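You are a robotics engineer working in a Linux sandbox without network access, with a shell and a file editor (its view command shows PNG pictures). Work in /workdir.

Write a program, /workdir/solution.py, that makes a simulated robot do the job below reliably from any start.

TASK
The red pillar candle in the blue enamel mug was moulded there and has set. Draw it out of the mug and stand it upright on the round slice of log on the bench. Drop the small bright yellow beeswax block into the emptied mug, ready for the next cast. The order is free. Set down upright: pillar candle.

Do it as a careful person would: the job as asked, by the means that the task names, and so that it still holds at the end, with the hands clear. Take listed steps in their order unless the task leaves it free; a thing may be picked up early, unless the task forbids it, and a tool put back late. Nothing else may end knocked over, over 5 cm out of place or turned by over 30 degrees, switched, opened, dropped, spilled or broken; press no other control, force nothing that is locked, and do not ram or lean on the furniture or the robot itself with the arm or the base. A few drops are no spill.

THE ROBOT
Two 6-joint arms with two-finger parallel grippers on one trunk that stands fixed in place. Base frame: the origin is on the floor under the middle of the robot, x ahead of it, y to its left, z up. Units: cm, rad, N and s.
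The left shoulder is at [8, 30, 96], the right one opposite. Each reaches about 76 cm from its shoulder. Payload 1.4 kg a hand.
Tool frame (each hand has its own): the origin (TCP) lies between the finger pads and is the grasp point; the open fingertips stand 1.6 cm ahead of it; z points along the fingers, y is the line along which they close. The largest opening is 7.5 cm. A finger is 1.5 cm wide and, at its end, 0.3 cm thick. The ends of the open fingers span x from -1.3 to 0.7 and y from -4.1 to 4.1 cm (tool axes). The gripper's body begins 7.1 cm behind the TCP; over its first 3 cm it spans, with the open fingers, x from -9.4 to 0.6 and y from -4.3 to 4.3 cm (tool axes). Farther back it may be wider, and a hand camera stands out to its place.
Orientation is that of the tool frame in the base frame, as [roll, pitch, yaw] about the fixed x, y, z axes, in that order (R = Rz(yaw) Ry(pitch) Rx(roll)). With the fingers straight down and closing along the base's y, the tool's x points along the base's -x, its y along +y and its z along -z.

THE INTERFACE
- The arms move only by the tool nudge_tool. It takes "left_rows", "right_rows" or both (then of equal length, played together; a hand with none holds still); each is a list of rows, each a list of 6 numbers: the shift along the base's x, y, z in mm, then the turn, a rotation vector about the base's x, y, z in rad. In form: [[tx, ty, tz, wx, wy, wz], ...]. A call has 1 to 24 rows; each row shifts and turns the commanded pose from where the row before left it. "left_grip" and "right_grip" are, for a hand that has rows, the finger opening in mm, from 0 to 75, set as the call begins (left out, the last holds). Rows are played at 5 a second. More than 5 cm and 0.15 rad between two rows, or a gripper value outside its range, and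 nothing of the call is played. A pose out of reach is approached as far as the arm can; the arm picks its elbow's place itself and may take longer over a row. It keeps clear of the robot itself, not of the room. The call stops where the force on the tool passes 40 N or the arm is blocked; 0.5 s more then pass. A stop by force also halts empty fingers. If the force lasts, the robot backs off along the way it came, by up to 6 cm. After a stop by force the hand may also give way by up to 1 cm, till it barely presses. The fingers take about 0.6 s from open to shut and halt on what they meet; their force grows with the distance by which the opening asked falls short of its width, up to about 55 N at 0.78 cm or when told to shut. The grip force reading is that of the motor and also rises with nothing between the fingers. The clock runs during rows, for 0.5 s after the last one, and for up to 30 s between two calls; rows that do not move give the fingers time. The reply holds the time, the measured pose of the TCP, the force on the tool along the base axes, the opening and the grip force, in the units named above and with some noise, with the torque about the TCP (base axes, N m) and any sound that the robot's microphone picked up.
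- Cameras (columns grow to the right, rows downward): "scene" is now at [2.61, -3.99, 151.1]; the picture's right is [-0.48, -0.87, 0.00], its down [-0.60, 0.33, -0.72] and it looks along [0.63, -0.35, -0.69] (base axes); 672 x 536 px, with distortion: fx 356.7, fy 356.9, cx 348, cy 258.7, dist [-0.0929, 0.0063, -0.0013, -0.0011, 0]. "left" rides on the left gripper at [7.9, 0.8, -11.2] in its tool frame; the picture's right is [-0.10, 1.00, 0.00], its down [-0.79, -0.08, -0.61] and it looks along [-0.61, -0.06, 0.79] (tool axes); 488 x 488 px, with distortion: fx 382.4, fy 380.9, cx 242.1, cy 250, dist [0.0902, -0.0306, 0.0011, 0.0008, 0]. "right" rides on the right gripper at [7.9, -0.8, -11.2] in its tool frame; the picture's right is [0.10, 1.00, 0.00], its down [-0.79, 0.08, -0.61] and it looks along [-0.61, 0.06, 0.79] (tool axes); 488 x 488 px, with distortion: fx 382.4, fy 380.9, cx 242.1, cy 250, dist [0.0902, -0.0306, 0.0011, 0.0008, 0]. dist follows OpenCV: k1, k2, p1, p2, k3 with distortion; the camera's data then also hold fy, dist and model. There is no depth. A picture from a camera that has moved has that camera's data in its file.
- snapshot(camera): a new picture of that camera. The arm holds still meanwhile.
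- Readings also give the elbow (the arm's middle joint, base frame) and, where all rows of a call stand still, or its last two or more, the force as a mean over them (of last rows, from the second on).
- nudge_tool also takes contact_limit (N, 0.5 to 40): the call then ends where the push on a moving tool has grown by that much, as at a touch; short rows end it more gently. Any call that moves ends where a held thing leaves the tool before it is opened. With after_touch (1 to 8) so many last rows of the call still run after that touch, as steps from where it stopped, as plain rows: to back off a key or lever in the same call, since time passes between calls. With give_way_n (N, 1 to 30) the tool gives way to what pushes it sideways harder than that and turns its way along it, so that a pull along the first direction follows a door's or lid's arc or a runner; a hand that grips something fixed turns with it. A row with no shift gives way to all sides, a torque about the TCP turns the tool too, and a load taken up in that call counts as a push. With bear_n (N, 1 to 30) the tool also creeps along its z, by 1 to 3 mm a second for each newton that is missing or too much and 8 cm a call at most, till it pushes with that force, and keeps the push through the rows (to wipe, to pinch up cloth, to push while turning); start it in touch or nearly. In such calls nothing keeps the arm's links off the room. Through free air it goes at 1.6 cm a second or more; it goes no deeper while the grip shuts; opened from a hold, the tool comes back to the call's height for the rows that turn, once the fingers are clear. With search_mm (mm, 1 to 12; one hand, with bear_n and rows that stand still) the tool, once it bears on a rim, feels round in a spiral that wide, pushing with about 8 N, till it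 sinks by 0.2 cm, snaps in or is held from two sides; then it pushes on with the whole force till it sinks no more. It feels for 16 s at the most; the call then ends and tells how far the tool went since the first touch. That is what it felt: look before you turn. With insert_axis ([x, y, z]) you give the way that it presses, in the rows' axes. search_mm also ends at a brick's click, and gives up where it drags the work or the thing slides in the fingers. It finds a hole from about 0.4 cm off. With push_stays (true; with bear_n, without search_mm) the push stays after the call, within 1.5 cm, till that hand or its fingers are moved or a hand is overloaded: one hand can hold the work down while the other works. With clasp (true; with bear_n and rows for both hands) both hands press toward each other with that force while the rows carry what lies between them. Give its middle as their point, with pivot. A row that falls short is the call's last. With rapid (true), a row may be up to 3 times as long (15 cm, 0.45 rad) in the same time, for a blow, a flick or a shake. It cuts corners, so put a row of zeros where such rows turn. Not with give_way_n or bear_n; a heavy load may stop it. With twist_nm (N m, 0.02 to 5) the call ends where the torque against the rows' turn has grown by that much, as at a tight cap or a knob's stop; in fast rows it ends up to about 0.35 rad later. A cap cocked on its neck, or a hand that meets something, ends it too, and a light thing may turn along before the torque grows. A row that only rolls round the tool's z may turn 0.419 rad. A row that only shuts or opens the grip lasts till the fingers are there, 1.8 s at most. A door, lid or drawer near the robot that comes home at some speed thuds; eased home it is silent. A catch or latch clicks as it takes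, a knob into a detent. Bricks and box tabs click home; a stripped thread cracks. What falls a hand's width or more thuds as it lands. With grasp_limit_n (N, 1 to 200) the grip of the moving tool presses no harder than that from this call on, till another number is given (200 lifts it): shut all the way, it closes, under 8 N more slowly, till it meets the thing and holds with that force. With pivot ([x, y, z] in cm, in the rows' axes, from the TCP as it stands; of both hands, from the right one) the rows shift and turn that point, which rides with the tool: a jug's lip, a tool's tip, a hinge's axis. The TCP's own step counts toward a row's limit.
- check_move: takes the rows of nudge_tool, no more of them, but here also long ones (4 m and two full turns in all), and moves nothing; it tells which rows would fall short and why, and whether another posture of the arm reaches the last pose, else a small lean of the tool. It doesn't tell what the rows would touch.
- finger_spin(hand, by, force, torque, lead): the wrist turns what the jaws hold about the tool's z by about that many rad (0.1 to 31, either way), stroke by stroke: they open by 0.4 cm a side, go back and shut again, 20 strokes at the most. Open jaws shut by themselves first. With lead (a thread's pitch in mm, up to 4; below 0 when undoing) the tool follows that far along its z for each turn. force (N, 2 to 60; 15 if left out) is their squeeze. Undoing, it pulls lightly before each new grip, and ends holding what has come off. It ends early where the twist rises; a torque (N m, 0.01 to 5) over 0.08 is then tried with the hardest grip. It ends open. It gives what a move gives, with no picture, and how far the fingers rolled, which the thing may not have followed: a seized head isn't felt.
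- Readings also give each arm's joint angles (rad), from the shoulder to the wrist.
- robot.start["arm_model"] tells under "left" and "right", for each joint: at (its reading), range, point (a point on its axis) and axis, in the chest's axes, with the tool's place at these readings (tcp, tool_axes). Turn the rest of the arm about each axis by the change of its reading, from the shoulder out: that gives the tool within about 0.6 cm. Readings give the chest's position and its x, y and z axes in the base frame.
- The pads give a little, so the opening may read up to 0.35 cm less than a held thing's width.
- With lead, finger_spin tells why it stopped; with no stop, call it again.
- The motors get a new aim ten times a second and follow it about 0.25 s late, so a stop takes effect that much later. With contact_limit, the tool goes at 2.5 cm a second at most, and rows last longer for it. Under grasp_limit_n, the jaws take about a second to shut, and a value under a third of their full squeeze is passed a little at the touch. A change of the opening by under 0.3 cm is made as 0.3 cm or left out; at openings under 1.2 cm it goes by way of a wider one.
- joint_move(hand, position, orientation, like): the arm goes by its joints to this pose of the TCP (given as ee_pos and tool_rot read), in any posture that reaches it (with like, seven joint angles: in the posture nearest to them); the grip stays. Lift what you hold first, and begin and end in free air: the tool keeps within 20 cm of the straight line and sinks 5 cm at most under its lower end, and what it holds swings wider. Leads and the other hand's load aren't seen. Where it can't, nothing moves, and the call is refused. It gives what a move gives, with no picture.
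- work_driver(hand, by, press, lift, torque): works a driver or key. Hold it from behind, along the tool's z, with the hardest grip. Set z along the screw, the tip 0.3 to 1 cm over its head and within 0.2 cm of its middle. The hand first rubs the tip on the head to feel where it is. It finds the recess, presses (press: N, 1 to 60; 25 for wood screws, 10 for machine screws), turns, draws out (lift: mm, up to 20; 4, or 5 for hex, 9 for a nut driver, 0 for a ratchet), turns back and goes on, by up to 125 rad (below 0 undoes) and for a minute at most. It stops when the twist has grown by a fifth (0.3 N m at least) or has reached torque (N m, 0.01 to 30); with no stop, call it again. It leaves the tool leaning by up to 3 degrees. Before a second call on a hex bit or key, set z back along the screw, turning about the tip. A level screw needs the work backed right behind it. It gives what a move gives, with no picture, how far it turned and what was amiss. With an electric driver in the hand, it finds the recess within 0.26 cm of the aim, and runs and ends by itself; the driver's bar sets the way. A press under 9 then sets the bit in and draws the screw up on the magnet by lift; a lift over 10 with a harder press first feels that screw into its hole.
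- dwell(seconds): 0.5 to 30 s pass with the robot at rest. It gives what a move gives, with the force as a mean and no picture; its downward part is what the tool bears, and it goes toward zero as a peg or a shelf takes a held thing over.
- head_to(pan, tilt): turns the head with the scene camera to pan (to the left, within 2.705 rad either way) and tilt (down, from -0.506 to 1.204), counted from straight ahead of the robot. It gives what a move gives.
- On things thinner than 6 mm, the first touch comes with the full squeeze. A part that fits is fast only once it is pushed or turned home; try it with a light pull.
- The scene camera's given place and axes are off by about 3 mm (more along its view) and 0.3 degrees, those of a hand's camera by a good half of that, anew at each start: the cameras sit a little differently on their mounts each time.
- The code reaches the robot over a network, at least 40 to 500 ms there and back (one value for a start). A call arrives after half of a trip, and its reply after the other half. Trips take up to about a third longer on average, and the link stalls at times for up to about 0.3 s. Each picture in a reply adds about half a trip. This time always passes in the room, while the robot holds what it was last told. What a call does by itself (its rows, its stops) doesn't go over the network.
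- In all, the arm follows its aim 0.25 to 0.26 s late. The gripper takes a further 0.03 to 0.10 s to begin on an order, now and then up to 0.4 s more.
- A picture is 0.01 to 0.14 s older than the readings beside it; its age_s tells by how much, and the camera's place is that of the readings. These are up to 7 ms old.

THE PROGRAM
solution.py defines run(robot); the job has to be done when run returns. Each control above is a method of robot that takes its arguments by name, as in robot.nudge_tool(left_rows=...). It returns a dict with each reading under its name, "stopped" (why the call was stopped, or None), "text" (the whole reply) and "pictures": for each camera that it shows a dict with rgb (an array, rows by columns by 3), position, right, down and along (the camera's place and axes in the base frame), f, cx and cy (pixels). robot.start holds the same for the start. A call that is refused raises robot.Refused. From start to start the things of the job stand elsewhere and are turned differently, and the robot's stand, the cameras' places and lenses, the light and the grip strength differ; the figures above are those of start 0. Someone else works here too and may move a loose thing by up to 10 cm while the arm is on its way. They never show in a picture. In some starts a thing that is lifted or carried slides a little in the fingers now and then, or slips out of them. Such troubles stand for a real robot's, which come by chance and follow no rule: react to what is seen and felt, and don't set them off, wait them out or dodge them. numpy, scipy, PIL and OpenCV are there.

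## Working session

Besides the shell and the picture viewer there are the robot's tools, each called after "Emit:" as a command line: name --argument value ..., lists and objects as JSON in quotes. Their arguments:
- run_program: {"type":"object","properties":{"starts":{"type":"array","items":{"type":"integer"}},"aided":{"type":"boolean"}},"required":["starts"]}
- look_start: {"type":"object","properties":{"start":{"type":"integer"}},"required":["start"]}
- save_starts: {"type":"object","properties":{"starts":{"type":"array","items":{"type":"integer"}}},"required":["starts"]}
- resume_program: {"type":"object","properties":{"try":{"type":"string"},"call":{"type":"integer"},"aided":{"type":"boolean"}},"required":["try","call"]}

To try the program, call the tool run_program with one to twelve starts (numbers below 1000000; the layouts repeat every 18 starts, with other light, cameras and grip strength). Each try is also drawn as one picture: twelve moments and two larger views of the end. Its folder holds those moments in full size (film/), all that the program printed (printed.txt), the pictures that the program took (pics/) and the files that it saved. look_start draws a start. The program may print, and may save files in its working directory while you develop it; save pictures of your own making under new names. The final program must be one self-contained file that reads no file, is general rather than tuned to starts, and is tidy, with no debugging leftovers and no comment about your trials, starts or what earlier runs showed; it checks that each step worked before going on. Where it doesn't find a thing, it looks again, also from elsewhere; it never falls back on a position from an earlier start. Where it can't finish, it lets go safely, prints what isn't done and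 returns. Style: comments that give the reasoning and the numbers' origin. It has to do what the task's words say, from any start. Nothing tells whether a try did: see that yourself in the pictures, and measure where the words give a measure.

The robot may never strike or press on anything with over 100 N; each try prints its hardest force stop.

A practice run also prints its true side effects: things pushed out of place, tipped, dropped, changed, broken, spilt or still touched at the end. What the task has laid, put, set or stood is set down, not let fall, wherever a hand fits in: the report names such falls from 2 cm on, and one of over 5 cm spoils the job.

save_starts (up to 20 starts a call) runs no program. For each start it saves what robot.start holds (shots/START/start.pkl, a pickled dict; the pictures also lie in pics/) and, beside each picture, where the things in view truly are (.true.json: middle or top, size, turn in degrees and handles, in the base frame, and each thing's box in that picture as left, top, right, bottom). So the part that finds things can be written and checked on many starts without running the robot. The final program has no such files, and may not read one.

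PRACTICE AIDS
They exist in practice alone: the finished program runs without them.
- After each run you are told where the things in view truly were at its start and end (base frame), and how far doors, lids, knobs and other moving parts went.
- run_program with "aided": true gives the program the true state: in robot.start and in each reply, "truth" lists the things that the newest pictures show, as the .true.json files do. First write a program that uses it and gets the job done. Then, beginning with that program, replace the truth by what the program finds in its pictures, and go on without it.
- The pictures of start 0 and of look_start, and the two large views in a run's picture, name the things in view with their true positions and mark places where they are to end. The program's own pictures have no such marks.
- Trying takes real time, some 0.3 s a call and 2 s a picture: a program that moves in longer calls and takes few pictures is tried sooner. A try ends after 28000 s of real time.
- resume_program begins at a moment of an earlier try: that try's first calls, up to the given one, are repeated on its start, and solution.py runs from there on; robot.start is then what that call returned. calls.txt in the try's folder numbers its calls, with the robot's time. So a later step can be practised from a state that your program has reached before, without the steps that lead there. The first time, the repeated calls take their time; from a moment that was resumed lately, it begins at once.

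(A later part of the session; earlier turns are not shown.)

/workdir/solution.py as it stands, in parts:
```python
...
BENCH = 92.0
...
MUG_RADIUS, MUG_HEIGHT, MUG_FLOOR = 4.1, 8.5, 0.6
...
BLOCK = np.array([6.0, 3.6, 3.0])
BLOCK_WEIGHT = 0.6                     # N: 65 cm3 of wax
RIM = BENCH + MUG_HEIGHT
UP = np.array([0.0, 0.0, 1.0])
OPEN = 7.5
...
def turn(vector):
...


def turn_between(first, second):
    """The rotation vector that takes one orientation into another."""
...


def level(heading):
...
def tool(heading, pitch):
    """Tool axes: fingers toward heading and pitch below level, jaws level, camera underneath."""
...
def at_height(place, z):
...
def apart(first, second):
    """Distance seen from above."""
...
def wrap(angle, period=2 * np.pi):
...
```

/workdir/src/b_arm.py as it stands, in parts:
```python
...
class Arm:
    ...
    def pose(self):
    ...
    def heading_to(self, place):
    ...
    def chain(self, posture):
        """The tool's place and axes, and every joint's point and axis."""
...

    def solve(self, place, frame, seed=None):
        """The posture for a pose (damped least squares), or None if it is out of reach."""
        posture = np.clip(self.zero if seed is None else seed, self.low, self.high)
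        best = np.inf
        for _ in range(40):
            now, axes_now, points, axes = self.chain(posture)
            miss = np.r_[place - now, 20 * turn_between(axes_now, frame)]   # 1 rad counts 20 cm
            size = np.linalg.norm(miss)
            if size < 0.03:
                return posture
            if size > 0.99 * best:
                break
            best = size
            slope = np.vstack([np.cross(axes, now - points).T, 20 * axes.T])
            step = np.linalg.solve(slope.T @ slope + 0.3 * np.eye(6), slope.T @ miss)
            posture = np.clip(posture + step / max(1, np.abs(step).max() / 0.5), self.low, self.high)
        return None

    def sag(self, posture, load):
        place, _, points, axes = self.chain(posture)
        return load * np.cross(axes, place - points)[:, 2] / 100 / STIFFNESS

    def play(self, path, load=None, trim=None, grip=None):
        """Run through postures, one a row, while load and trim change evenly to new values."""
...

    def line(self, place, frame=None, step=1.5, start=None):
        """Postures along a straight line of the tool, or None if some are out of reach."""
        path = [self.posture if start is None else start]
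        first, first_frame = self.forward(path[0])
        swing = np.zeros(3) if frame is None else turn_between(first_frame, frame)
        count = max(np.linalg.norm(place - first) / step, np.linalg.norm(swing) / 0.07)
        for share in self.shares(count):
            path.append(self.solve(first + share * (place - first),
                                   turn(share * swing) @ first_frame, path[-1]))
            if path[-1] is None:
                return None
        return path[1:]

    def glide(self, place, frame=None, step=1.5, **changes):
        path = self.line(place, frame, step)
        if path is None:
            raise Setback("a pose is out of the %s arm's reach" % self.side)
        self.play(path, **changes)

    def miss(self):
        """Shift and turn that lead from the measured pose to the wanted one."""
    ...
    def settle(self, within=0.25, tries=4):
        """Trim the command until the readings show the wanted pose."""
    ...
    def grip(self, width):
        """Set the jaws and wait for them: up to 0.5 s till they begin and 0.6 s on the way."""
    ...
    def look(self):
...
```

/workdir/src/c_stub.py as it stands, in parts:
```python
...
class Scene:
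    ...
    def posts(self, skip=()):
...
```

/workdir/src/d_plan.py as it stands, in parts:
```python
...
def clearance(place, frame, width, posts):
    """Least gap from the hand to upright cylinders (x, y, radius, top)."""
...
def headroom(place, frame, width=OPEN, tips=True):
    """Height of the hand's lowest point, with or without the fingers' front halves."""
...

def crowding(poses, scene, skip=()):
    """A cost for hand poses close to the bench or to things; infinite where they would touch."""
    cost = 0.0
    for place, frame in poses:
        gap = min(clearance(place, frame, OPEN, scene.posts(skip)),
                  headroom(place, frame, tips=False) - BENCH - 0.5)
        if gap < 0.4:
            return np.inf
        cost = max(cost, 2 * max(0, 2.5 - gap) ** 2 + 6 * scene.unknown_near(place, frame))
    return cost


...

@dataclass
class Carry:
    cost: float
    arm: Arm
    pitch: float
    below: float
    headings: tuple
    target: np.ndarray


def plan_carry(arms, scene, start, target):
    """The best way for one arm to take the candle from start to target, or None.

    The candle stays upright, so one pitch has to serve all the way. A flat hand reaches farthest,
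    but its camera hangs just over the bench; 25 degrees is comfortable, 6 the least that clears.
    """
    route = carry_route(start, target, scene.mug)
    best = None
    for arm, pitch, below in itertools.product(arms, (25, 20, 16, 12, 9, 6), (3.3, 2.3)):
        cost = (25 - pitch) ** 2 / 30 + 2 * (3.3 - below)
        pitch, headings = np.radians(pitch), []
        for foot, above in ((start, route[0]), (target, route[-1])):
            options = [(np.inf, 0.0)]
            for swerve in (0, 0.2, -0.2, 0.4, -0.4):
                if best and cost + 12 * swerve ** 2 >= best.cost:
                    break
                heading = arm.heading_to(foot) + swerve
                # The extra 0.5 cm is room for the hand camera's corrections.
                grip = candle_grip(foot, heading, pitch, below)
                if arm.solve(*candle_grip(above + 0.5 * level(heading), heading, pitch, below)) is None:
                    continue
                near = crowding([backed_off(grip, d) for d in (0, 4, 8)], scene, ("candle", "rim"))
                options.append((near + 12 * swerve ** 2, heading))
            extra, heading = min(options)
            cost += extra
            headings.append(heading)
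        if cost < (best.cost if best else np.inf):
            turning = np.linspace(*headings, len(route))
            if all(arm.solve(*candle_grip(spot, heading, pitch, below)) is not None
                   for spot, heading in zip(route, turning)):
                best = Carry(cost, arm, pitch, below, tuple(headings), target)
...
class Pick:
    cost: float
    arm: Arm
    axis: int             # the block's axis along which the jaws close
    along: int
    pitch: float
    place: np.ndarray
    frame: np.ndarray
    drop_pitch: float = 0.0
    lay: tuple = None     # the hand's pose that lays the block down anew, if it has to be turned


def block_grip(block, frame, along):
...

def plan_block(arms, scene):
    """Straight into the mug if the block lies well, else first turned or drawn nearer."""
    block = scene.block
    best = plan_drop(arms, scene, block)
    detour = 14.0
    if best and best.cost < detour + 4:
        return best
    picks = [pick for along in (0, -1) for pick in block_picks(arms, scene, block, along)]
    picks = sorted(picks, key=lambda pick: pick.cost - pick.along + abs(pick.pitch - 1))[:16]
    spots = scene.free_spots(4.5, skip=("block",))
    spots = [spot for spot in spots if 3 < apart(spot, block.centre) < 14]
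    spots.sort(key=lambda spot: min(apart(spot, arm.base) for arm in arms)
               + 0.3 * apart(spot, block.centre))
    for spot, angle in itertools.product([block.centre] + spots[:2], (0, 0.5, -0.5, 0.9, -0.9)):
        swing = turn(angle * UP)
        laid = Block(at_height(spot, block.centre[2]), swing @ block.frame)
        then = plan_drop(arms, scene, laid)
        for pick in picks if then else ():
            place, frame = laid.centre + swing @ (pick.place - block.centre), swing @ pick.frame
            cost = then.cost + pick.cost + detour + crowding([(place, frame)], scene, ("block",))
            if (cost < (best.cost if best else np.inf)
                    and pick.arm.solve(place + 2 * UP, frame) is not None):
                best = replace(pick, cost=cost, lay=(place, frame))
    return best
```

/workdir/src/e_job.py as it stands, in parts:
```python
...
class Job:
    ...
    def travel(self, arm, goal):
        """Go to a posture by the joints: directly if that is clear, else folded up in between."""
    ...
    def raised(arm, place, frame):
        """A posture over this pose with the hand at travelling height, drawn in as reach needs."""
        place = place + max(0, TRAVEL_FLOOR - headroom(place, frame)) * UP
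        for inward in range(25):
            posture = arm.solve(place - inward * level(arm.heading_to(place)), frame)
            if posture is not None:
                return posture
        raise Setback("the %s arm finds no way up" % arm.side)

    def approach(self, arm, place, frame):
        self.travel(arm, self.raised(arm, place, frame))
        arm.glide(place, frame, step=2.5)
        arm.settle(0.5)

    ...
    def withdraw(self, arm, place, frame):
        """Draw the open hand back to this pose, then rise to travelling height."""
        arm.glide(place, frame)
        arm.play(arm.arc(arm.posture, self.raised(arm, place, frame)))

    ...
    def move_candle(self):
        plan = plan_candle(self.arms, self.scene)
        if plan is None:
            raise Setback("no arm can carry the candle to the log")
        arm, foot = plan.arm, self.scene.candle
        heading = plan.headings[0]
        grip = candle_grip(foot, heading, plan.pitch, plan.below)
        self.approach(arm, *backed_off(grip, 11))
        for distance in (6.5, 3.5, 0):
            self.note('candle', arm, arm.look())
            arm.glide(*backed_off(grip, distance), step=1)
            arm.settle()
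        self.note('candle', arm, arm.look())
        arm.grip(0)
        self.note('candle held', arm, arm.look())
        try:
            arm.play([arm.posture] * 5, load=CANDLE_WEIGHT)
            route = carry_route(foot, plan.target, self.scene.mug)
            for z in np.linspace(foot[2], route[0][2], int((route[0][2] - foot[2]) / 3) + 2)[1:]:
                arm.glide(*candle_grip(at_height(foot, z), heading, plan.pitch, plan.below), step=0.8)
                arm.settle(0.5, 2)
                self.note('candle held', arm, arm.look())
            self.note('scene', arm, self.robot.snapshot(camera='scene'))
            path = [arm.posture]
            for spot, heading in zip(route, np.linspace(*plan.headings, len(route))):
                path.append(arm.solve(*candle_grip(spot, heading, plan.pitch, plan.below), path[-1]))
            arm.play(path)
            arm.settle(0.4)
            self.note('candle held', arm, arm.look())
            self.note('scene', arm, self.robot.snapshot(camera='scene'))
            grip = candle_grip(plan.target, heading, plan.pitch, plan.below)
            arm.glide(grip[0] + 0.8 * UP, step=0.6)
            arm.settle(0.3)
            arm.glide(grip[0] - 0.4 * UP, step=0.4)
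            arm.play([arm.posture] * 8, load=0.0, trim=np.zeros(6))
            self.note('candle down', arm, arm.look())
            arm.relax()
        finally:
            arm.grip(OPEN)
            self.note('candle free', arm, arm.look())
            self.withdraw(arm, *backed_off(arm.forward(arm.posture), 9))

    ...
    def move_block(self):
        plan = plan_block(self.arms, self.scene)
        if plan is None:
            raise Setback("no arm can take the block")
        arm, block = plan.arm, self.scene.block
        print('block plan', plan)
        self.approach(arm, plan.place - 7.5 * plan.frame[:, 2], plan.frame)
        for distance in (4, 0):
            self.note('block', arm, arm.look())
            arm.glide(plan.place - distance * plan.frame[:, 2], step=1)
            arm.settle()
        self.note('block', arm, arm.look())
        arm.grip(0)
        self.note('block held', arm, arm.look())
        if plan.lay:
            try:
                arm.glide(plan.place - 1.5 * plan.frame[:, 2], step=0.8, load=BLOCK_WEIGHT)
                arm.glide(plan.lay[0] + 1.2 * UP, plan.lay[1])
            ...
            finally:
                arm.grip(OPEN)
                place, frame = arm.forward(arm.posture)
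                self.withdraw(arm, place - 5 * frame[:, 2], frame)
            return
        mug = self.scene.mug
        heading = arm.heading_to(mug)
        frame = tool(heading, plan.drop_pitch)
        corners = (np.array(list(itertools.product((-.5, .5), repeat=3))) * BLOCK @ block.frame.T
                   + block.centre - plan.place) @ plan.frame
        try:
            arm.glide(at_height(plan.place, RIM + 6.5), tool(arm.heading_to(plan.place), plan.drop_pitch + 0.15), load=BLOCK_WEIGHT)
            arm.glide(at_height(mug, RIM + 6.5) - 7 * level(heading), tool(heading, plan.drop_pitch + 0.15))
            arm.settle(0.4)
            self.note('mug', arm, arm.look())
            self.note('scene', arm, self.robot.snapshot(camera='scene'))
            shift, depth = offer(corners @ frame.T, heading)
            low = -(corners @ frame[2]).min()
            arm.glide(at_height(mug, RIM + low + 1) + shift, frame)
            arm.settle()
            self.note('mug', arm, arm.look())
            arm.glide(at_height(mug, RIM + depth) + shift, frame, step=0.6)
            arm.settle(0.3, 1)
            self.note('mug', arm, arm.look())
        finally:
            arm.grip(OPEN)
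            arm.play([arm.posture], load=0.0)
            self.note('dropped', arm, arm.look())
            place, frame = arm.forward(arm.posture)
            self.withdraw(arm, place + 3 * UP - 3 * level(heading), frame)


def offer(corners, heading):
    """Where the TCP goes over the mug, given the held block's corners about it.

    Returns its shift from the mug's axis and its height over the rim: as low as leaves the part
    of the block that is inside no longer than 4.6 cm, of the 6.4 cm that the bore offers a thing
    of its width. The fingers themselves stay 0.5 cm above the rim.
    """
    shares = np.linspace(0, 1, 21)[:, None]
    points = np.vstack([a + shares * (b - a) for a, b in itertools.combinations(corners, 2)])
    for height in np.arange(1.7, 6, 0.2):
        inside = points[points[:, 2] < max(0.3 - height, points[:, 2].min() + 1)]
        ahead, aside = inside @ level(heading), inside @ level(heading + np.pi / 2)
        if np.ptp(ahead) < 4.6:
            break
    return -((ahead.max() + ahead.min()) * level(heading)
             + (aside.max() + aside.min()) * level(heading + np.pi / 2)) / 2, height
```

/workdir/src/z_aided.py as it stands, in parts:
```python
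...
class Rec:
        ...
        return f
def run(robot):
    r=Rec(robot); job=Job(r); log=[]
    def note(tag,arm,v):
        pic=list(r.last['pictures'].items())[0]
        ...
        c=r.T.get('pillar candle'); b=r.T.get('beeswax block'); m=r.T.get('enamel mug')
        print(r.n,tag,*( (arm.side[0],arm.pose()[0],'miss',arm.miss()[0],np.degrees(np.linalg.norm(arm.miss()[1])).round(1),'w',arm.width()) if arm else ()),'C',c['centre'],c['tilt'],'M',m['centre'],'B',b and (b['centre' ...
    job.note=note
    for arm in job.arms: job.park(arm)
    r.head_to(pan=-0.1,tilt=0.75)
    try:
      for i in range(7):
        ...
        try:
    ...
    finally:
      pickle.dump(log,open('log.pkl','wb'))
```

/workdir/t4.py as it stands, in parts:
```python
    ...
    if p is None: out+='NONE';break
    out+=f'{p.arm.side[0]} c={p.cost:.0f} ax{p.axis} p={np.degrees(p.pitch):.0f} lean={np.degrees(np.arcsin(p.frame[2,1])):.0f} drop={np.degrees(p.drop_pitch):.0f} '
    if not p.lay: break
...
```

View /workdir/pics/z.png

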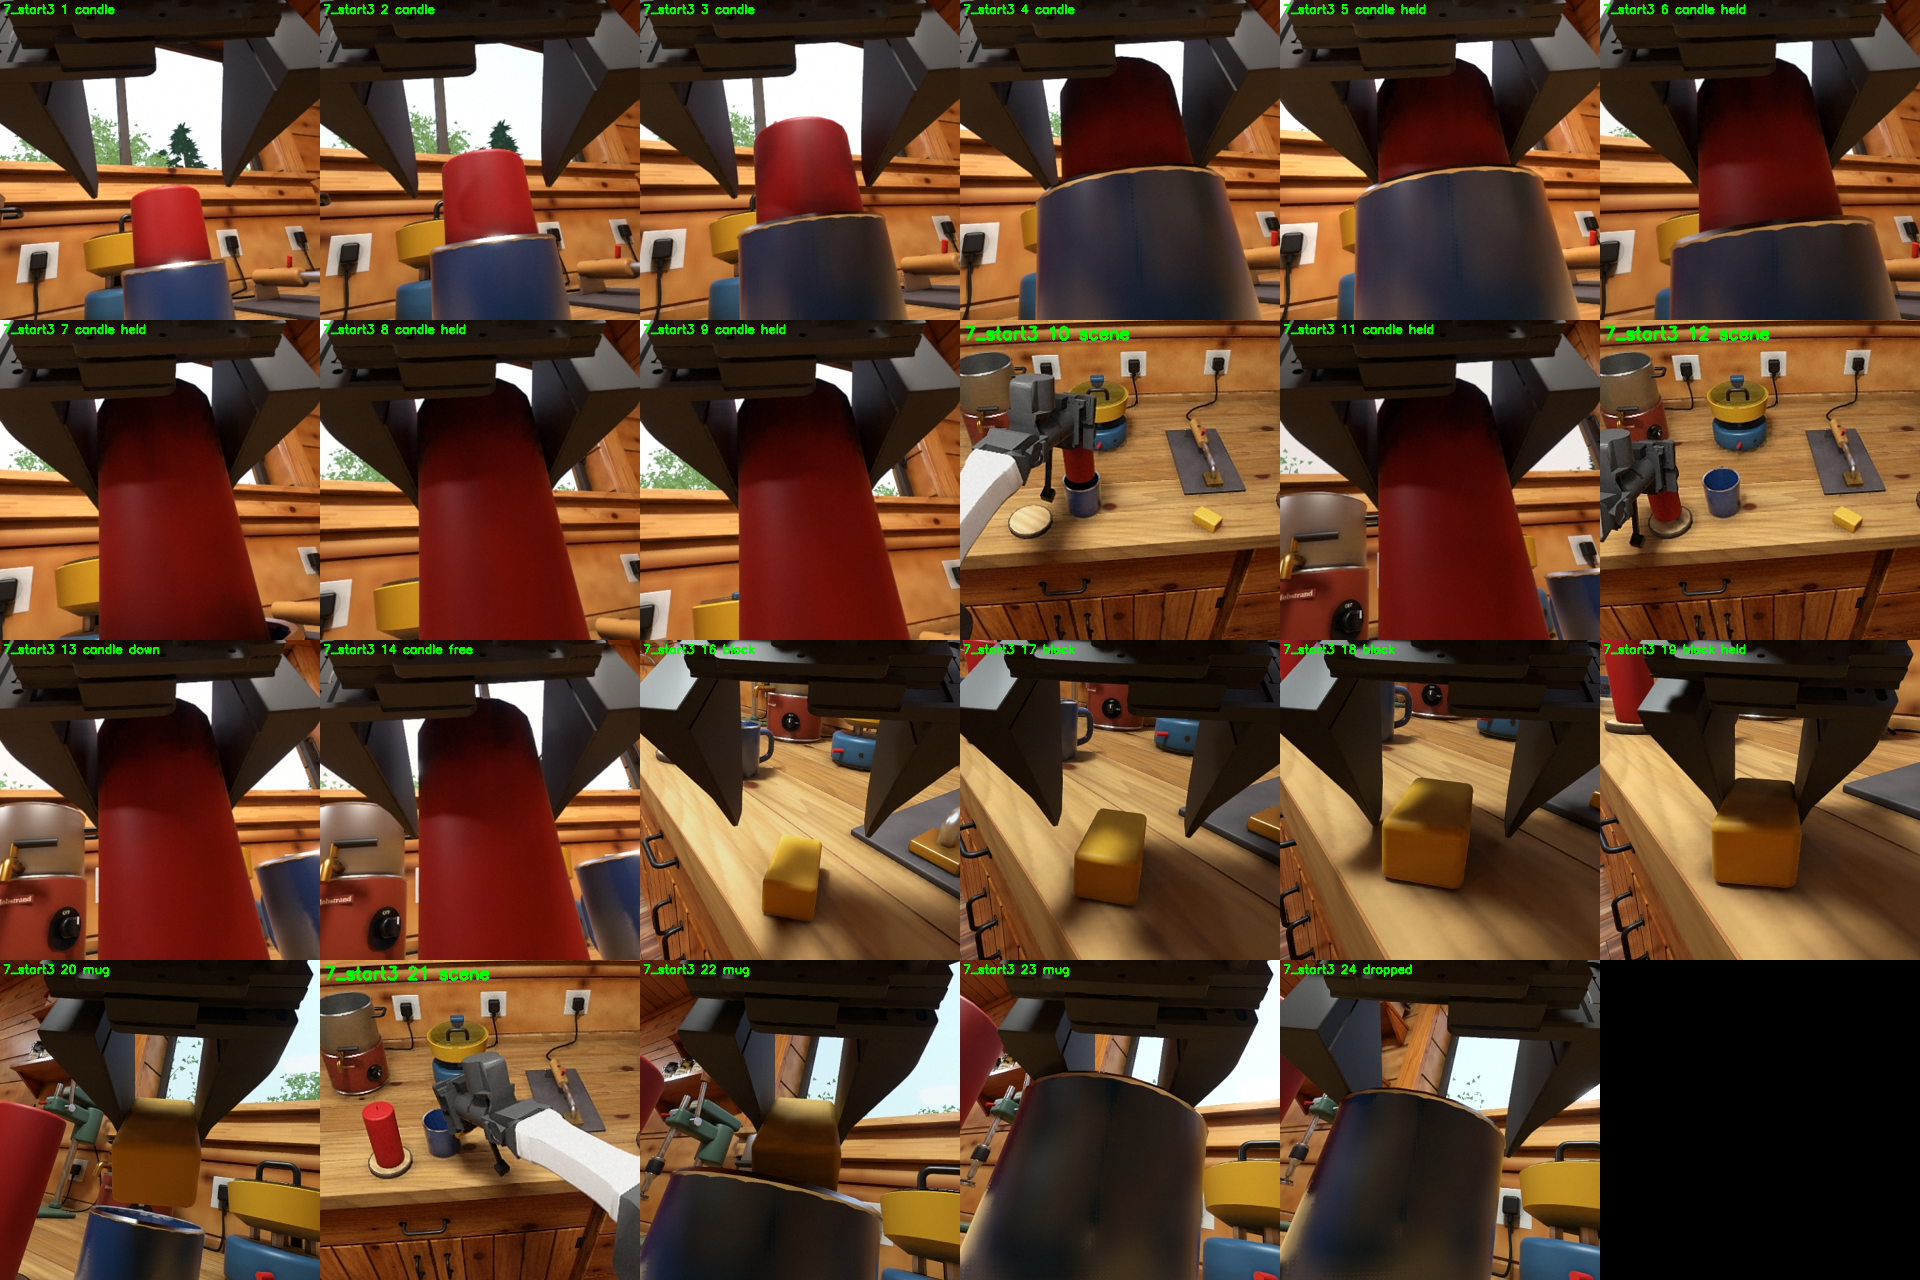

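```bash
cd /workdir; python3 - <<'EOF'
s=open('src/b_arm.py').read()
a=s.index('    def solve('); b=s.index('    def sag(')
s=s[:a]+'''    def solve(self, place, frame, seed=None, lean=0.01):
        """The posture for a pose, or None if it is out of reach.

        Damped least squares in which the place comes first: at the limit of reach the tool's axes
        give way, by up to lean.
        """
        posture = np.clip(self.zero if seed is None else seed, self.low, self.high)
        for weight in (20.0, 2.0):                  # how many cm a radian counts
            for _ in range(20):
                now, now_frame, points, axes = self.chain(posture)
                shift, swing = place - now, turn_between(now_frame, frame)
                slope = np.vstack([np.cross(axes, now - points).T, weight * axes.T])
                for _ in range(2):                  # again without the joints that are at a stop
                    step = np.linalg.solve(slope.T @ slope + 0.2 * np.eye(6),
                                           slope.T @ np.r_[shift, weight * swing])
                    slope[:, np.where(step > 0, posture >= self.high, posture <= self.low)] = 0
                if np.abs(step).max() < 3e-4:
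                    break
                posture = np.clip(posture + step / max(1, 2 * np.abs(step).max()), self.low, self.high)
            if np.linalg.norm(swing) > lean:
                return None
            if np.linalg.norm(shift) < 0.15:
                return posture
        return None

'''+s[b:]
s=s.replace("def line(self, place, frame=None, step=1.5, start=None):","def line(self, place, frame, step, lean):")
s=s.replace("path = [self.posture if start is None else start]","path = [self.posture]")
s=s.replace("turn(share * swing) @ first_frame, path[-1]))","turn(share * swing) @ first_frame, path[-1], lean))")
s=s.replace("def glide(self, place, frame=None, step=1.5, **changes):\n        path = self.line(place, frame, step)","def glide(self, place, frame=None, step=1.5, lean=0.1, **changes):\n        path = self.line(place, frame, step, lean)")
open('src/b_arm.py','w').write(s)

s=open('src/d_plan.py').read()
s=s.replace('''def crowding(poses, scene, skip=()):''','''def crowding(poses, scene, skip, width=OPEN):''').replace("gap = min(clearance(place, frame, OPEN, scene.posts(skip)),\n                  headroom(place, frame, tips=False) - BENCH - 0.5)","gap = min(clearance(place, frame, width, scene.posts(skip)),\n                  headroom(place, frame, width, tips=False) - BENCH - 0.5)")
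a=s.index('@dataclass\nclass Pick'); b=s.index('def plan_block(')
s=s[:a]+'''@dataclass
class Pick:
    cost: float
    arm: Arm
    size: float           # the block's size between the jaws
    opening: float
    place: np.ndarray
    frame: np.ndarray
    drop_pitch: float = 0.0
    lay: tuple = None     # the hand's pose that lays the block down anew, if it has to be turned


def block_grip(block, frame, opening, along):
    """Where the TCP goes on the block: along is 1 toward its far end, -1 toward its near end."""
    ahead = level(np.arctan2(-frame[0, 1], frame[1, 1]))
    length = np.abs(ahead @ block.frame) @ BLOCK
    place = block.centre + along * max(0, length / 2 - 1.8) * ahead + (block.height / 2 - 1.2) * UP
    return place + max(0, BENCH + 0.55 - headroom(place, frame, opening)) * UP


def block_picks(arms, scene, block, along):
    """All the grips that reach the block."""
    for arm, axis, sign in itertools.product(arms, range(3), (1, -1)):
        across = sign * block.frame[:, axis]
        heading = np.arctan2(-across[0], across[1])
        aside = wrap(heading - arm.heading_to(block.centre))
        if abs(across[2]) > 0.5 or abs(aside) > 1.65 or apart(block.centre, arm.base) > 70:
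            continue
        # Leaning the jaws by 11 degrees gains 4 cm of reach across the arm's line, or 1 cm of room
        # beside the mug; a smaller opening gains room too.
        for lean, pitch in itertools.product((0, 0.2, -0.2), np.radians(range(38, 80, 4))):
            frame = turn(lean * level(heading)) @ tool(heading, pitch)
            options = []
            for spare, extra in ((2.6, 0.0), (1.6, 2.0)):
                opening = min(OPEN, BLOCK[axis] + spare)
                place = block_grip(block, frame, opening, along)
                way_in = [(place - d * frame[:, 2], frame) for d in (0, 3, 7)]
                cost = (crowding(way_in, scene, ("block",), opening) + extra + 25 * abs(lean)
                        + abs(aside) + 2 * (along < 0))
                options.append(Pick(cost, arm, BLOCK[axis], opening, place, frame))
            pick = min(options, key=lambda option: option.cost)
            if pick.cost < np.inf and arm.solve(
                    pick.place + 0.5 * level(arm.heading_to(pick.place)), frame) is not None:
                yield pick


def offer(corners, frame):
    """Where the TCP goes to let the block go, from the middle of the mug's mouth.

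    corners are the held block's, in the tool frame. The hand goes as low as leaves the part that is
    inside no longer than 4.6 cm, of the 6.4 cm that the bore offers a thing of this width, with the
    fingers 0.7 cm over the rim and the camera 1.2 cm over the bench. That part is centred.
    """
    corners = corners @ frame.T
    shares = np.linspace(0, 1, 21)[:, None]
    points = np.vstack([a + shares * (b - a) for a, b in itertools.combinations(corners, 2)])
    heading = np.arctan2(frame[1, 2], frame[0, 2])
    ways = np.array([level(heading), level(heading + np.pi / 2)])
    lowest = max(1.8, 1.2 - MUG_HEIGHT - headroom(np.zeros(3), frame))
    for height in lowest + np.arange(0, 4, 0.2):
        inside = points[points[:, 2] < max(0.3 - height, points[:, 2].min() + 2)] @ ways.T
        if np.ptp(inside[:, 0]) < 4.6 or height > -points[:, 2].min() - 1.7:
            break
    return height * UP - (inside.max(axis=0) + inside.min(axis=0)) / 2 @ ways


def plan_drop(arms, scene, block):
    """The grip that brings the block most nearly end first over the mug, or None.

    Lying flat, the block's diagonal is 7.0 cm and the mug's bore about 7.4 cm, so it could jam.
    Taken steeply by its far end and offered with a flat hand, it hangs below the fingers at the
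    difference of the two pitches.
    """
    options = []
    for pick, pitch in itertools.product(block_picks(arms, scene, block, along=1), (1, 5, 9, 13, 18)):
        frame = tool(pick.arm.heading_to(scene.mug), np.radians(pitch))
        slope = np.degrees(np.arcsin(min(1, abs(frame[2] @ pick.frame.T @ block.frame[:, 0]))))
        if slope > 36:
            cost = pick.cost + max(0, 65 - slope) ** 2 / 50 + max(0, 13 - pitch) ** 2 / 30
            options.append(replace(pick, cost=cost, drop_pitch=np.radians(pitch)))
    for pick in sorted(options, key=lambda option: option.cost):
        heading = pick.arm.heading_to(scene.mug)
        frame = tool(heading, pick.drop_pitch)
        place = at_height(scene.mug, RIM) + offer((block.corners() - pick.place) @ pick.frame, frame)
        if (clearance(place, frame, pick.opening, scene.posts(("block", "rim", "mug"))) > 0.5
                and pick.arm.solve(at_height(place, RIM + 6) + 0.5 * level(heading), frame) is not None):
            return pick
    return None


'''+s[b:]
s=s.replace("picks = sorted(picks, key=lambda pick: pick.cost - pick.along + abs(pick.pitch - 1))[:16]","picks = sorted(picks, key=lambda pick: pick.cost)[:20]")
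s=s.replace("""cost = then.cost + pick.cost + detour + crowding([(place, frame)], scene, ("block",))""","""cost = (then.cost + pick.cost + detour
                    + crowding([(place, frame)], scene, ("block",), pick.opening))""")
s=s.replace("pick.arm.solve(place + 2 * UP, frame)","pick.arm.solve(place + 1.5 * UP, frame)")
s=s.replace("    if best and best.cost < detour + 4:\n        return best\n    picks","    if best and best.cost < detour + 6:\n        return best\n    picks")
open('src/d_plan.py','w').write(s)

s=open('src/c_stub.py').read()
s=s.replace("""    frame: np.ndarray
@dataclass""","""    frame: np.ndarray
    @property
    def height(self): return np.abs(self.frame[2])@BLOCK
    def corners(self): return np.array(list(itertools.product((-.5, .5), repeat=3))) * BLOCK @ self.frame.T + self.centre
@dataclass""")
open('src/c_stub.py','w').write(s)
s=open('t4.py').read().replace("ax{p.axis} p={np.degrees(p.pitch):.0f}","sz{p.size} op{p.opening:.1f} p={np.degrees(np.arctan2(-p.frame[2,2],-p.frame[2,0])):.0f}");open('t4.py','w').write(s)

s=open('src/e_job.py').read()
s=s[:s.index('def offer(')].rstrip()+'\n'
s=s.replace("posture = arm.solve(place - inward * level(arm.heading_to(place)), frame)","posture = arm.solve(place - inward * level(arm.heading_to(place)), frame, lean=0.3)")
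s=s.replace("""    def approach(self, arm, place, frame):
        self.travel(arm, self.raised(arm, place, frame))
        arm.glide(place, frame, step=2.5)""","""    def approach(self, arm, place, frame, opening=OPEN):
        self.travel(arm, self.raised(arm, place, frame))
        arm.glide(place, frame, step=2.5, lean=0.5, grip=opening)""")
s=s.replace("        arm.glide(place, frame)\n        arm.play(arm.arc","        arm.glide(place, frame, lean=0.5)\n        arm.play(arm.arc")
s=s.replace("print('block plan', plan)","print('block plan', plan.size, plan.opening, plan.frame[2], np.degrees(plan.drop_pitch), plan.lay is not None)")
s=s.replace("plan.place - 7.5 * plan.frame[:, 2], plan.frame)","plan.place - 7.5 * plan.frame[:, 2], plan.frame, plan.opening)")
s=s.replace("arm.glide(plan.place - distance * plan.frame[:, 2], step=1)","arm.glide(plan.place - distance * plan.frame[:, 2], plan.frame, step=1, lean=0.3)")
s=s.replace("""        corners = (np.array(list(itertools.product((-.5, .5), repeat=3))) * BLOCK @ block.frame.T
                   + block.centre - plan.place) @ plan.frame""","        corners = (block.corners() - plan.place) @ plan.frame")
a=s.index("            arm.glide(at_height(plan.place, RIM + 6.5)"); b=s.index("            arm.settle(0.3, 1)")
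s=s[:a]+'''            arm.glide(plan.place + 2.5 * UP, lean=0.3, step=1, load=BLOCK_WEIGHT)
            arm.glide(at_height(plan.place, RIM + 6.5), tool(arm.heading_to(plan.place), 0.5), lean=0.3)
            arm.glide(at_height(mug, RIM + 6.5) - 8 * level(heading), tool(heading, 0.5), lean=0.3)
            arm.settle(0.4)
            self.note('mug far', arm, arm.look())
            release = at_height(mug, RIM) + offer(corners, frame)
            low = -(corners @ frame[2]).min()
            arm.glide(at_height(release, RIM + low + 1.5) - 4 * level(heading), frame)
            arm.settle()
            self.note('mug mid', arm, arm.look())
            arm.glide(at_height(release, RIM + low + 1), frame)
            arm.settle()
            self.note('mug over', arm, arm.look())
            arm.glide(release, frame, step=0.6)
'''+s[b:]
s=s.replace("""            self.note('mug', arm, arm.look())
        finally:
            arm.grip(OPEN)""","""        finally:
            arm.grip(plan.opening)""").replace("            self.note('dropped', arm, arm.look())\n","")
s=s.replace("""            finally:
                arm.grip(OPEN)""","""            finally:
                arm.grip(plan.opening)""")
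s=s.replace("""                arm.settle(0.5, 2)
                self.note('candle held', arm, arm.look())""","""                arm.settle(0.5, 2)
            self.note('candle held', arm, arm.look())""").replace("            self.note('candle free', arm, arm.look())\n","")
s=s.replace("        self.note('candle', arm, arm.look())\n        arm.grip(0)","        arm.grip(0)")
open('src/e_job.py','w').write(s)
s=open('src/z_aided.py').read()
s=s.replace("        print(r.n,tag,","        if tag!='survey' and 'held' not in tag and 'down' not in tag: return\n        print(r.n,tag,").replace("arm.pose()[0],'miss',arm.miss()[0],np.degrees(np.linalg.norm(arm.miss()[1])).round(1),","arm.pose()[0],")
s=s.replace("      pickle.dump(log","      pickle.dump(log").replace("def run(robot):\n","def run(robot):\n    import sys; sys.stdout=open('out.txt','w',buffering=1)\n")
open('src/z_aided.py','w').write(s)
EOF
python3 t4.py; cat src/{a_head,b_arm,c_stub,d_plan,e_job,z_aided}.py > solution.py
```

```text
0: r c=0 p=25 b=3.3 sw=[0. 0.] to [59.9 -5.5];  || r c=2 sz3.6 op6.2 p=70 lean=0 drop=9  0.3s
1: l c=17 p=6 b=3.3 sw=[0. 0.] to [74.  16.6];  || r c=18 sz3.6 op6.2 p=46 lean=11 drop=1  1.7s
2: r c=18 p=16 b=3.3 sw=[0. 0.] to [55.7  0. ]; l c=1 p=20 b=3.3 sw=[0. 0.] to [69.4 11.8];  || r c=8 sz3.6 op6.2 p=54 lean=0 drop=5  1.5s
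3: l c=6 p=12 b=3.3 sw=[0. 0.] to [63.7 16.9];  || r c=6 sz3.6 op6.2 p=58 lean=0 drop=5  0.2s
4: r c=22 p=6 b=2.3 sw=[-11.5   0. ] to [58.8  9.8];  || r c=5 sz3.6 op6.2 p=58 lean=0 drop=5  1.9s
5: r c=1 p=20 b=3.3 sw=[0. 0.] to [66.1 -0.7];  || r c=6 sz3.6 op6.2 p=78 lean=-11 drop=13  0.3s
6: r c=14 p=25 b=3.3 sw=[0. 0.] to [55.7  0. ]; l c=0 p=25 b=3.3 sw=[0. 0.] to [67.3  8.7];  || r c=3 sz3.6 op6.2 p=66 lean=0 drop=9  1.2s
7: r c=0 p=25 b=3.3 sw=[0. 0.] to [59.4  3.8];  || r c=6 sz3.6 op6.2 p=58 lean=0 drop=5  0.3s
8: l c=9 p=9 b=3.3 sw=[0. 0.] to [67.9 13.4];  || r c=7 sz3.6 op6.2 p=74 lean=-11 drop=13  0.3s
9: r c=20 p=25 b=3.3 sw=[0. 0.] to [55.7  0. ]; l c=6 p=12 b=3.3 sw=[0. 0.] to [71.1  3. ];  || r c=7 sz3.6 op6.2 p=74 lean=-11 drop=13  2.0s
10: r c=0 p=25 b=3.3 sw=[0. 0.] to [60.2  5.1];  ||  0.2s
11: r c=0 p=25 b=3.3 sw=[0. 0.] to [55.6  1.8];  || r c=4 sz3.6 op6.2 p=62 lean=0 drop=5  0.2s
12: r c=15 p=25 b=3.3 sw=[0. 0.] to [55.7  0. ]; l c=1 p=20 b=3.3 sw=[0. 0.] to [70.4  9.6];  || r c=4 sz3.6 op6.2 p=62 lean=0 drop=9  1.4s
13: l c=3 p=16 b=3.3 sw=[0. 0.] to [65.5 28.4];  || r c=10 sz3.6 op6.2 p=50 lean=0 drop=1  0.4s
14: l c=9 p=9 b=3.3 sw=[0. 0.] to [64.4 11. ];  || r c=22 sz3.6 op5.2 p=50 lean=11 drop=1  1.8s
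15: r c=0 p=25 b=3.3 sw=[0. 0.] to [59.  -1.4];  || r c=4 sz3.6 op6.2 p=66 lean=0 drop=9  0.3s
16: r c=14 p=25 b=3.3 sw=[0. 0.] to [55.7  0. ]; l c=0 p=25 b=3.3 sw=[0. 0.] to [67.4 10.2];  || r c=2 sz3.6 op6.2 p=70 lean=0 drop=9  1.2s
17: r c=33 p=6 b=2.3 sw=[0. 0.] to [60.7  0. ]; l c=3 p=16 b=3.3 sw=[0. 0.] to [70.4  6.5];  || r c=18 sz6.0 op7.5 p=50 lean=0 drop=0 lay [ 59.5 -28. ] -52; r c=4 sz3.6 op6.2 p=62 lean=0 drop=9  4.7s
```

```bash
cd /workdir; ls; wc -l src/*; cat src/a_head.py src/b_arm.py
```

```text
exp_lib.py
kin.py
mont.py
pics
runs
sheet.py
shots
solution.py
src
start0
t1.py
t2.py
t3.py
t4.py
   64 src/a_head.py
  194 src/b_arm.py
   36 src/c_stub.py
  243 src/d_plan.py
  155 src/e_job.py
   43 src/z_aided.py
  735 total
"""Draw the candle out of its mug, stand it on the log slice, drop the wax block into the mug.

The program works in rounds. Each round swings the arms out of the way, finds the things in
the head camera's picture and does the one step that their state calls for. So every step is
checked by the next round, and a thing that slipped or was moved is simply taken again.
Close to a thing the hand's own camera guides the fingers. Units: cm, rad, N, base frame.
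"""
import itertools
from dataclasses import dataclass, replace

import cv2
import numpy as np
from scipy.optimize import least_squares
from scipy.spatial.transform import Rotation

# Measures of the room and the things.
BENCH = 92.0
CANDLE_RADIUS, CANDLE_HEIGHT = 3.2, 14.0
CANDLE_WEIGHT = 4.1                    # N: 450 cm3 of wax at 0.93 g/cm3
MUG_RADIUS, MUG_HEIGHT, MUG_FLOOR = 4.1, 8.5, 0.6
LOG_RADIUS, LOG_HEIGHT = 5.0, 1.4
BLOCK = np.array([6.0, 3.6, 3.0])
BLOCK_WEIGHT = 0.6                     # N: 65 cm3 of wax
RIM = BENCH + MUG_HEIGHT

UP = np.array([0.0, 0.0, 1.0])
OPEN = 7.5


class Setback(Exception):
    """A step did not go as meant; the next round looks afresh."""


def turn(vector):
    return Rotation.from_rotvec(vector).as_matrix()


def turn_between(first, second):
    """The rotation vector that takes one orientation into another."""
    return Rotation.from_matrix(second @ first.T).as_rotvec()


def level(heading):
    return np.array([np.cos(heading), np.sin(heading), 0.0])


def tool(heading, pitch):
    """Tool axes: fingers toward heading and pitch below level, jaws level, camera underneath."""
    z = np.cos(pitch) * level(heading) - np.sin(pitch) * UP
    y = level(heading + np.pi / 2)
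    return np.column_stack([np.cross(y, z), y, z])


def at_height(place, z):
    return np.array([place[0], place[1], z], float)


def apart(first, second):
    """Distance seen from above."""
    return float(np.hypot(first[0] - second[0], first[1] - second[1]))


def wrap(angle, period=2 * np.pi):
    return (angle + period / 2) % period - period / 2


# ---------------------------------------------------------------------------- the arms

# N m per rad, from the sag under a known weight: the three wrist joints are the soft ones.
STIFFNESS = np.array([80.0, 80.0, 80.0, 10.0, 10.0, 10.0])


def hand_balls(width):
    """The hand as balls (x, y, z, radius) in the tool frame, with the jaws this far open."""
    half = width / 2
    balls = [(9.2, 0, -12.1, 1.8), (6, 0, -12, 1.2), (3, 0, -12, 1.2),     # camera and stalk
             (-4.4, 0, -13, 3.2), (-4.4, 0, -18, 3.2), (-4.4, 0, -23, 3.5),  # wrist
             (-1, 0, -8.3, 1.6)]                                           # body's underside
    for side in (-1, 1):
        balls += [(0.2, side * (half + 0.2), 1.2, 0.5), (0, side * (half + 0.5), -1.5, 0.7),
                  (-0.6, side * (half + 1.4), -5.5, 1.3), (-8, side * (half + 1.4), -6.5, 1.5),
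                  (-1, side * 3, -8.3, 1.6)]
    return np.array(balls, float)


class Arm:
    """One arm, steered in joint space.

    The joints are springs: the candle's weight pulls the hand some 5 cm and 8 degrees below its
    command. So the command is the wanted posture, plus the sag under the load, plus a trim that
    is learnt from the readings and takes up friction.
    """

    def __init__(self, robot, side):
        self.robot, self.side = robot, side
        model = robot.start["arm_model"][side]
        chest = np.array(robot.start["chest position"])
        self.used = [i for i, axis in enumerate(model["axis"]) if np.any(axis)]
        self.zero = np.array(model["at"])[self.used]
        self.points = np.array(model["point"])[self.used] + chest
        self.axes = np.array(model["axis"])[self.used]
        self.axes /= np.linalg.norm(self.axes, axis=1, keepdims=True)
        self.tcp = np.array(model["tcp"]) + chest
        self.frame = Rotation.from_matrix(np.array(model["tool_axes"]).T).as_matrix()
        self.base = self.points[0]

        # Stay 0.05 rad off the stops, and keep the elbow bent by 0.25 rad: that costs 0.4 cm of
        # reach and leaves room for the sag's correction.
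        self.low, self.high = np.array(model["range"])[self.used].T + [[0.05], [-0.05]]
        upper, fore = np.diff(self.points[1:4], axis=0)
        bend = np.arccos(upper @ fore / np.linalg.norm(upper) / np.linalg.norm(fore))
        self.low[2] = self.zero[2] - bend + 0.25

        self.reading = robot.start
        self.restart()

    def restart(self):
        """Take the measured pose as the commanded one, as the robot does after a stop."""
        self.posture = self.joints()
        self.command = self.forward(self.posture)
        self.trim, self.load = np.zeros(6), 0.0

    def joints(self):
        return np.array(self.reading[self.side + "_joint angles"])[self.used]

    def pose(self):
        return (np.array(self.reading[self.side + "_ee_pos"]),
                Rotation.from_euler("xyz", self.reading[self.side + "_tool_rot"]).as_matrix())

    def width(self):
        return self.reading[self.side + "_width"]

    def heading_to(self, place):
        return float(np.arctan2(place[1] - self.base[1], place[0] - self.base[0]))

    def chain(self, posture):
        """The tool's place and axes, and every joint's point and axis."""
        turns = turn(self.axes * (posture - self.zero)[:, None])
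        frame, shift, points, axes = np.eye(3), np.zeros(3), [], []
        for point, axis, step in zip(self.points, self.axes, turns):
            points.append(frame @ point + shift)
            axes.append(frame @ axis)
            frame = frame @ step
            shift = points[-1] - frame @ point
        return frame @ self.tcp + shift, frame @ self.frame, np.array(points), np.array(axes)

    def forward(self, posture):
        return self.chain(posture)[:2]

    def solve(self, place, frame, seed=None, lean=0.01):
        """The posture for a pose, or None if it is out of reach.

        Damped least squares in which the place comes first: at the limit of reach the tool's axes
        give way, by up to lean.
        """
        posture = np.clip(self.zero if seed is None else seed, self.low, self.high)
        for weight in (20.0, 2.0):                  # how many cm a radian counts
            for _ in range(20):
                now, now_frame, points, axes = self.chain(posture)
                shift, swing = place - now, turn_between(now_frame, frame)
                slope = np.vstack([np.cross(axes, now - points).T, weight * axes.T])
                for _ in range(2):                  # again without the joints that are at a stop
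                    step = np.linalg.solve(slope.T @ slope + 0.2 * np.eye(6),
                                           slope.T @ np.r_[shift, weight * swing])
                    slope[:, np.where(step > 0, posture >= self.high, posture <= self.low)] = 0
                if np.abs(step).max() < 3e-4:
                    break
                posture = np.clip(posture + step / max(1, 2 * np.abs(step).max()), self.low, self.high)
            if np.linalg.norm(swing) > lean:
                return None
            if np.linalg.norm(shift) < 0.15:
                return posture
        return None

    def sag(self, posture, load):
        place, _, points, axes = self.chain(posture)
        return load * np.cross(axes, place - points)[:, 2] / 100 / STIFFNESS

    def play(self, path, load=None, trim=None, grip=None):
        """Run through postures, one a row, while load and trim change evenly to new values."""
        load = self.load if load is None else load
        trim = self.trim if trim is None else trim
        rows = []
        for share, posture in zip(np.linspace(0, 1, len(path) + 1)[1:], path):
            offset = (self.sag(posture, self.load + share * (load - self.load))
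                      + self.trim + share * (trim - self.trim))
            place, frame = self.forward(posture + offset)
            row = np.r_[10 * (place - self.command[0]), turn_between(self.command[1], frame)]
            # A row may hold 5 cm and 0.15 rad.
            parts = int(max(np.linalg.norm(row[:3]) / 48, np.linalg.norm(row[3:]) / 0.145)) + 1
            rows += [(row / parts).tolist()] * parts
            self.command = place, frame
        self.posture, self.load, self.trim = path[-1], load, trim
        extra = {} if grip is None else {self.side + "_grip": 10 * grip}
        for first in range(0, len(rows), 24):
            self.reading = self.robot.nudge_tool(**{self.side + "_rows": rows[first:first + 24]},
                                                 **extra)
            if self.reading["stopped"]:
                self.restart()
                raise Setback(self.reading["stopped"])

    @staticmethod
    def shares(count):
        """Fractions of a way for its rows, easing in and out so that nothing swings."""
        even = np.linspace(0, 1, int(count) + 3)[1:]
        return (even + (1 - np.cos(np.pi * even)) / 2) / 2

    def arc(self, start, end):
        """Postures along the joints' own way, at about 15 cm and 0.5 rad a second."""
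        (first, first_frame), (last, last_frame) = self.forward(start), self.forward(end)
        count = max(np.linalg.norm(last - first) / 3, np.abs(end - start).max() / 0.12,
                    np.linalg.norm(turn_between(first_frame, last_frame)) / 0.1)
        return [start + share * (end - start) for share in self.shares(count)]

    def line(self, place, frame, step, lean):
        """Postures along a straight line of the tool, or None if some are out of reach."""
        path = [self.posture]
        first, first_frame = self.forward(path[0])
        swing = np.zeros(3) if frame is None else turn_between(first_frame, frame)
        count = max(np.linalg.norm(place - first) / step, np.linalg.norm(swing) / 0.07)
        for share in self.shares(count):
            path.append(self.solve(first + share * (place - first),
                                   turn(share * swing) @ first_frame, path[-1], lean))
            if path[-1] is None:
                return None
        return path[1:]

    def glide(self, place, frame=None, step=1.5, lean=0.1, **changes):
        path = self.line(place, frame, step, lean)
        if path is None:
            raise Setback("a pose is out of the %s arm's reach" % self.side)
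        self.play(path, **changes)

    def miss(self):
        """Shift and turn that lead from the measured pose to the wanted one."""
        (place, frame), (now, now_frame) = self.forward(self.posture), self.forward(self.joints())
        return place - now, turn_between(now_frame, frame)

    def settle(self, within=0.25, tries=4):
        """Trim the command until the readings show the wanted pose."""
        for _ in range(tries):
            shift, swing = self.miss()
            if np.linalg.norm(shift) < within and np.linalg.norm(swing) < 0.08 * within:
                return
            # The cap keeps a blocked hand from winding up to more than a few newtons.
            trim = np.clip(self.trim + 0.85 * (self.posture - self.joints()), -0.07, 0.07)
            self.play([self.posture] * 2, trim=trim)

    def relax(self):
        """Command the arm to where it is, so that it presses on nothing and won't spring."""
        self.play([self.joints()] * 2, load=0.0, trim=np.zeros(6))

    def grip(self, width):
        """Set the jaws and wait for them: up to 0.5 s till they begin and 0.6 s on the way."""
        self.play([self.posture] * 4, grip=width)

    def look(self):
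        return View(self.robot.snapshot(camera=self.side)["pictures"][self.side])
```

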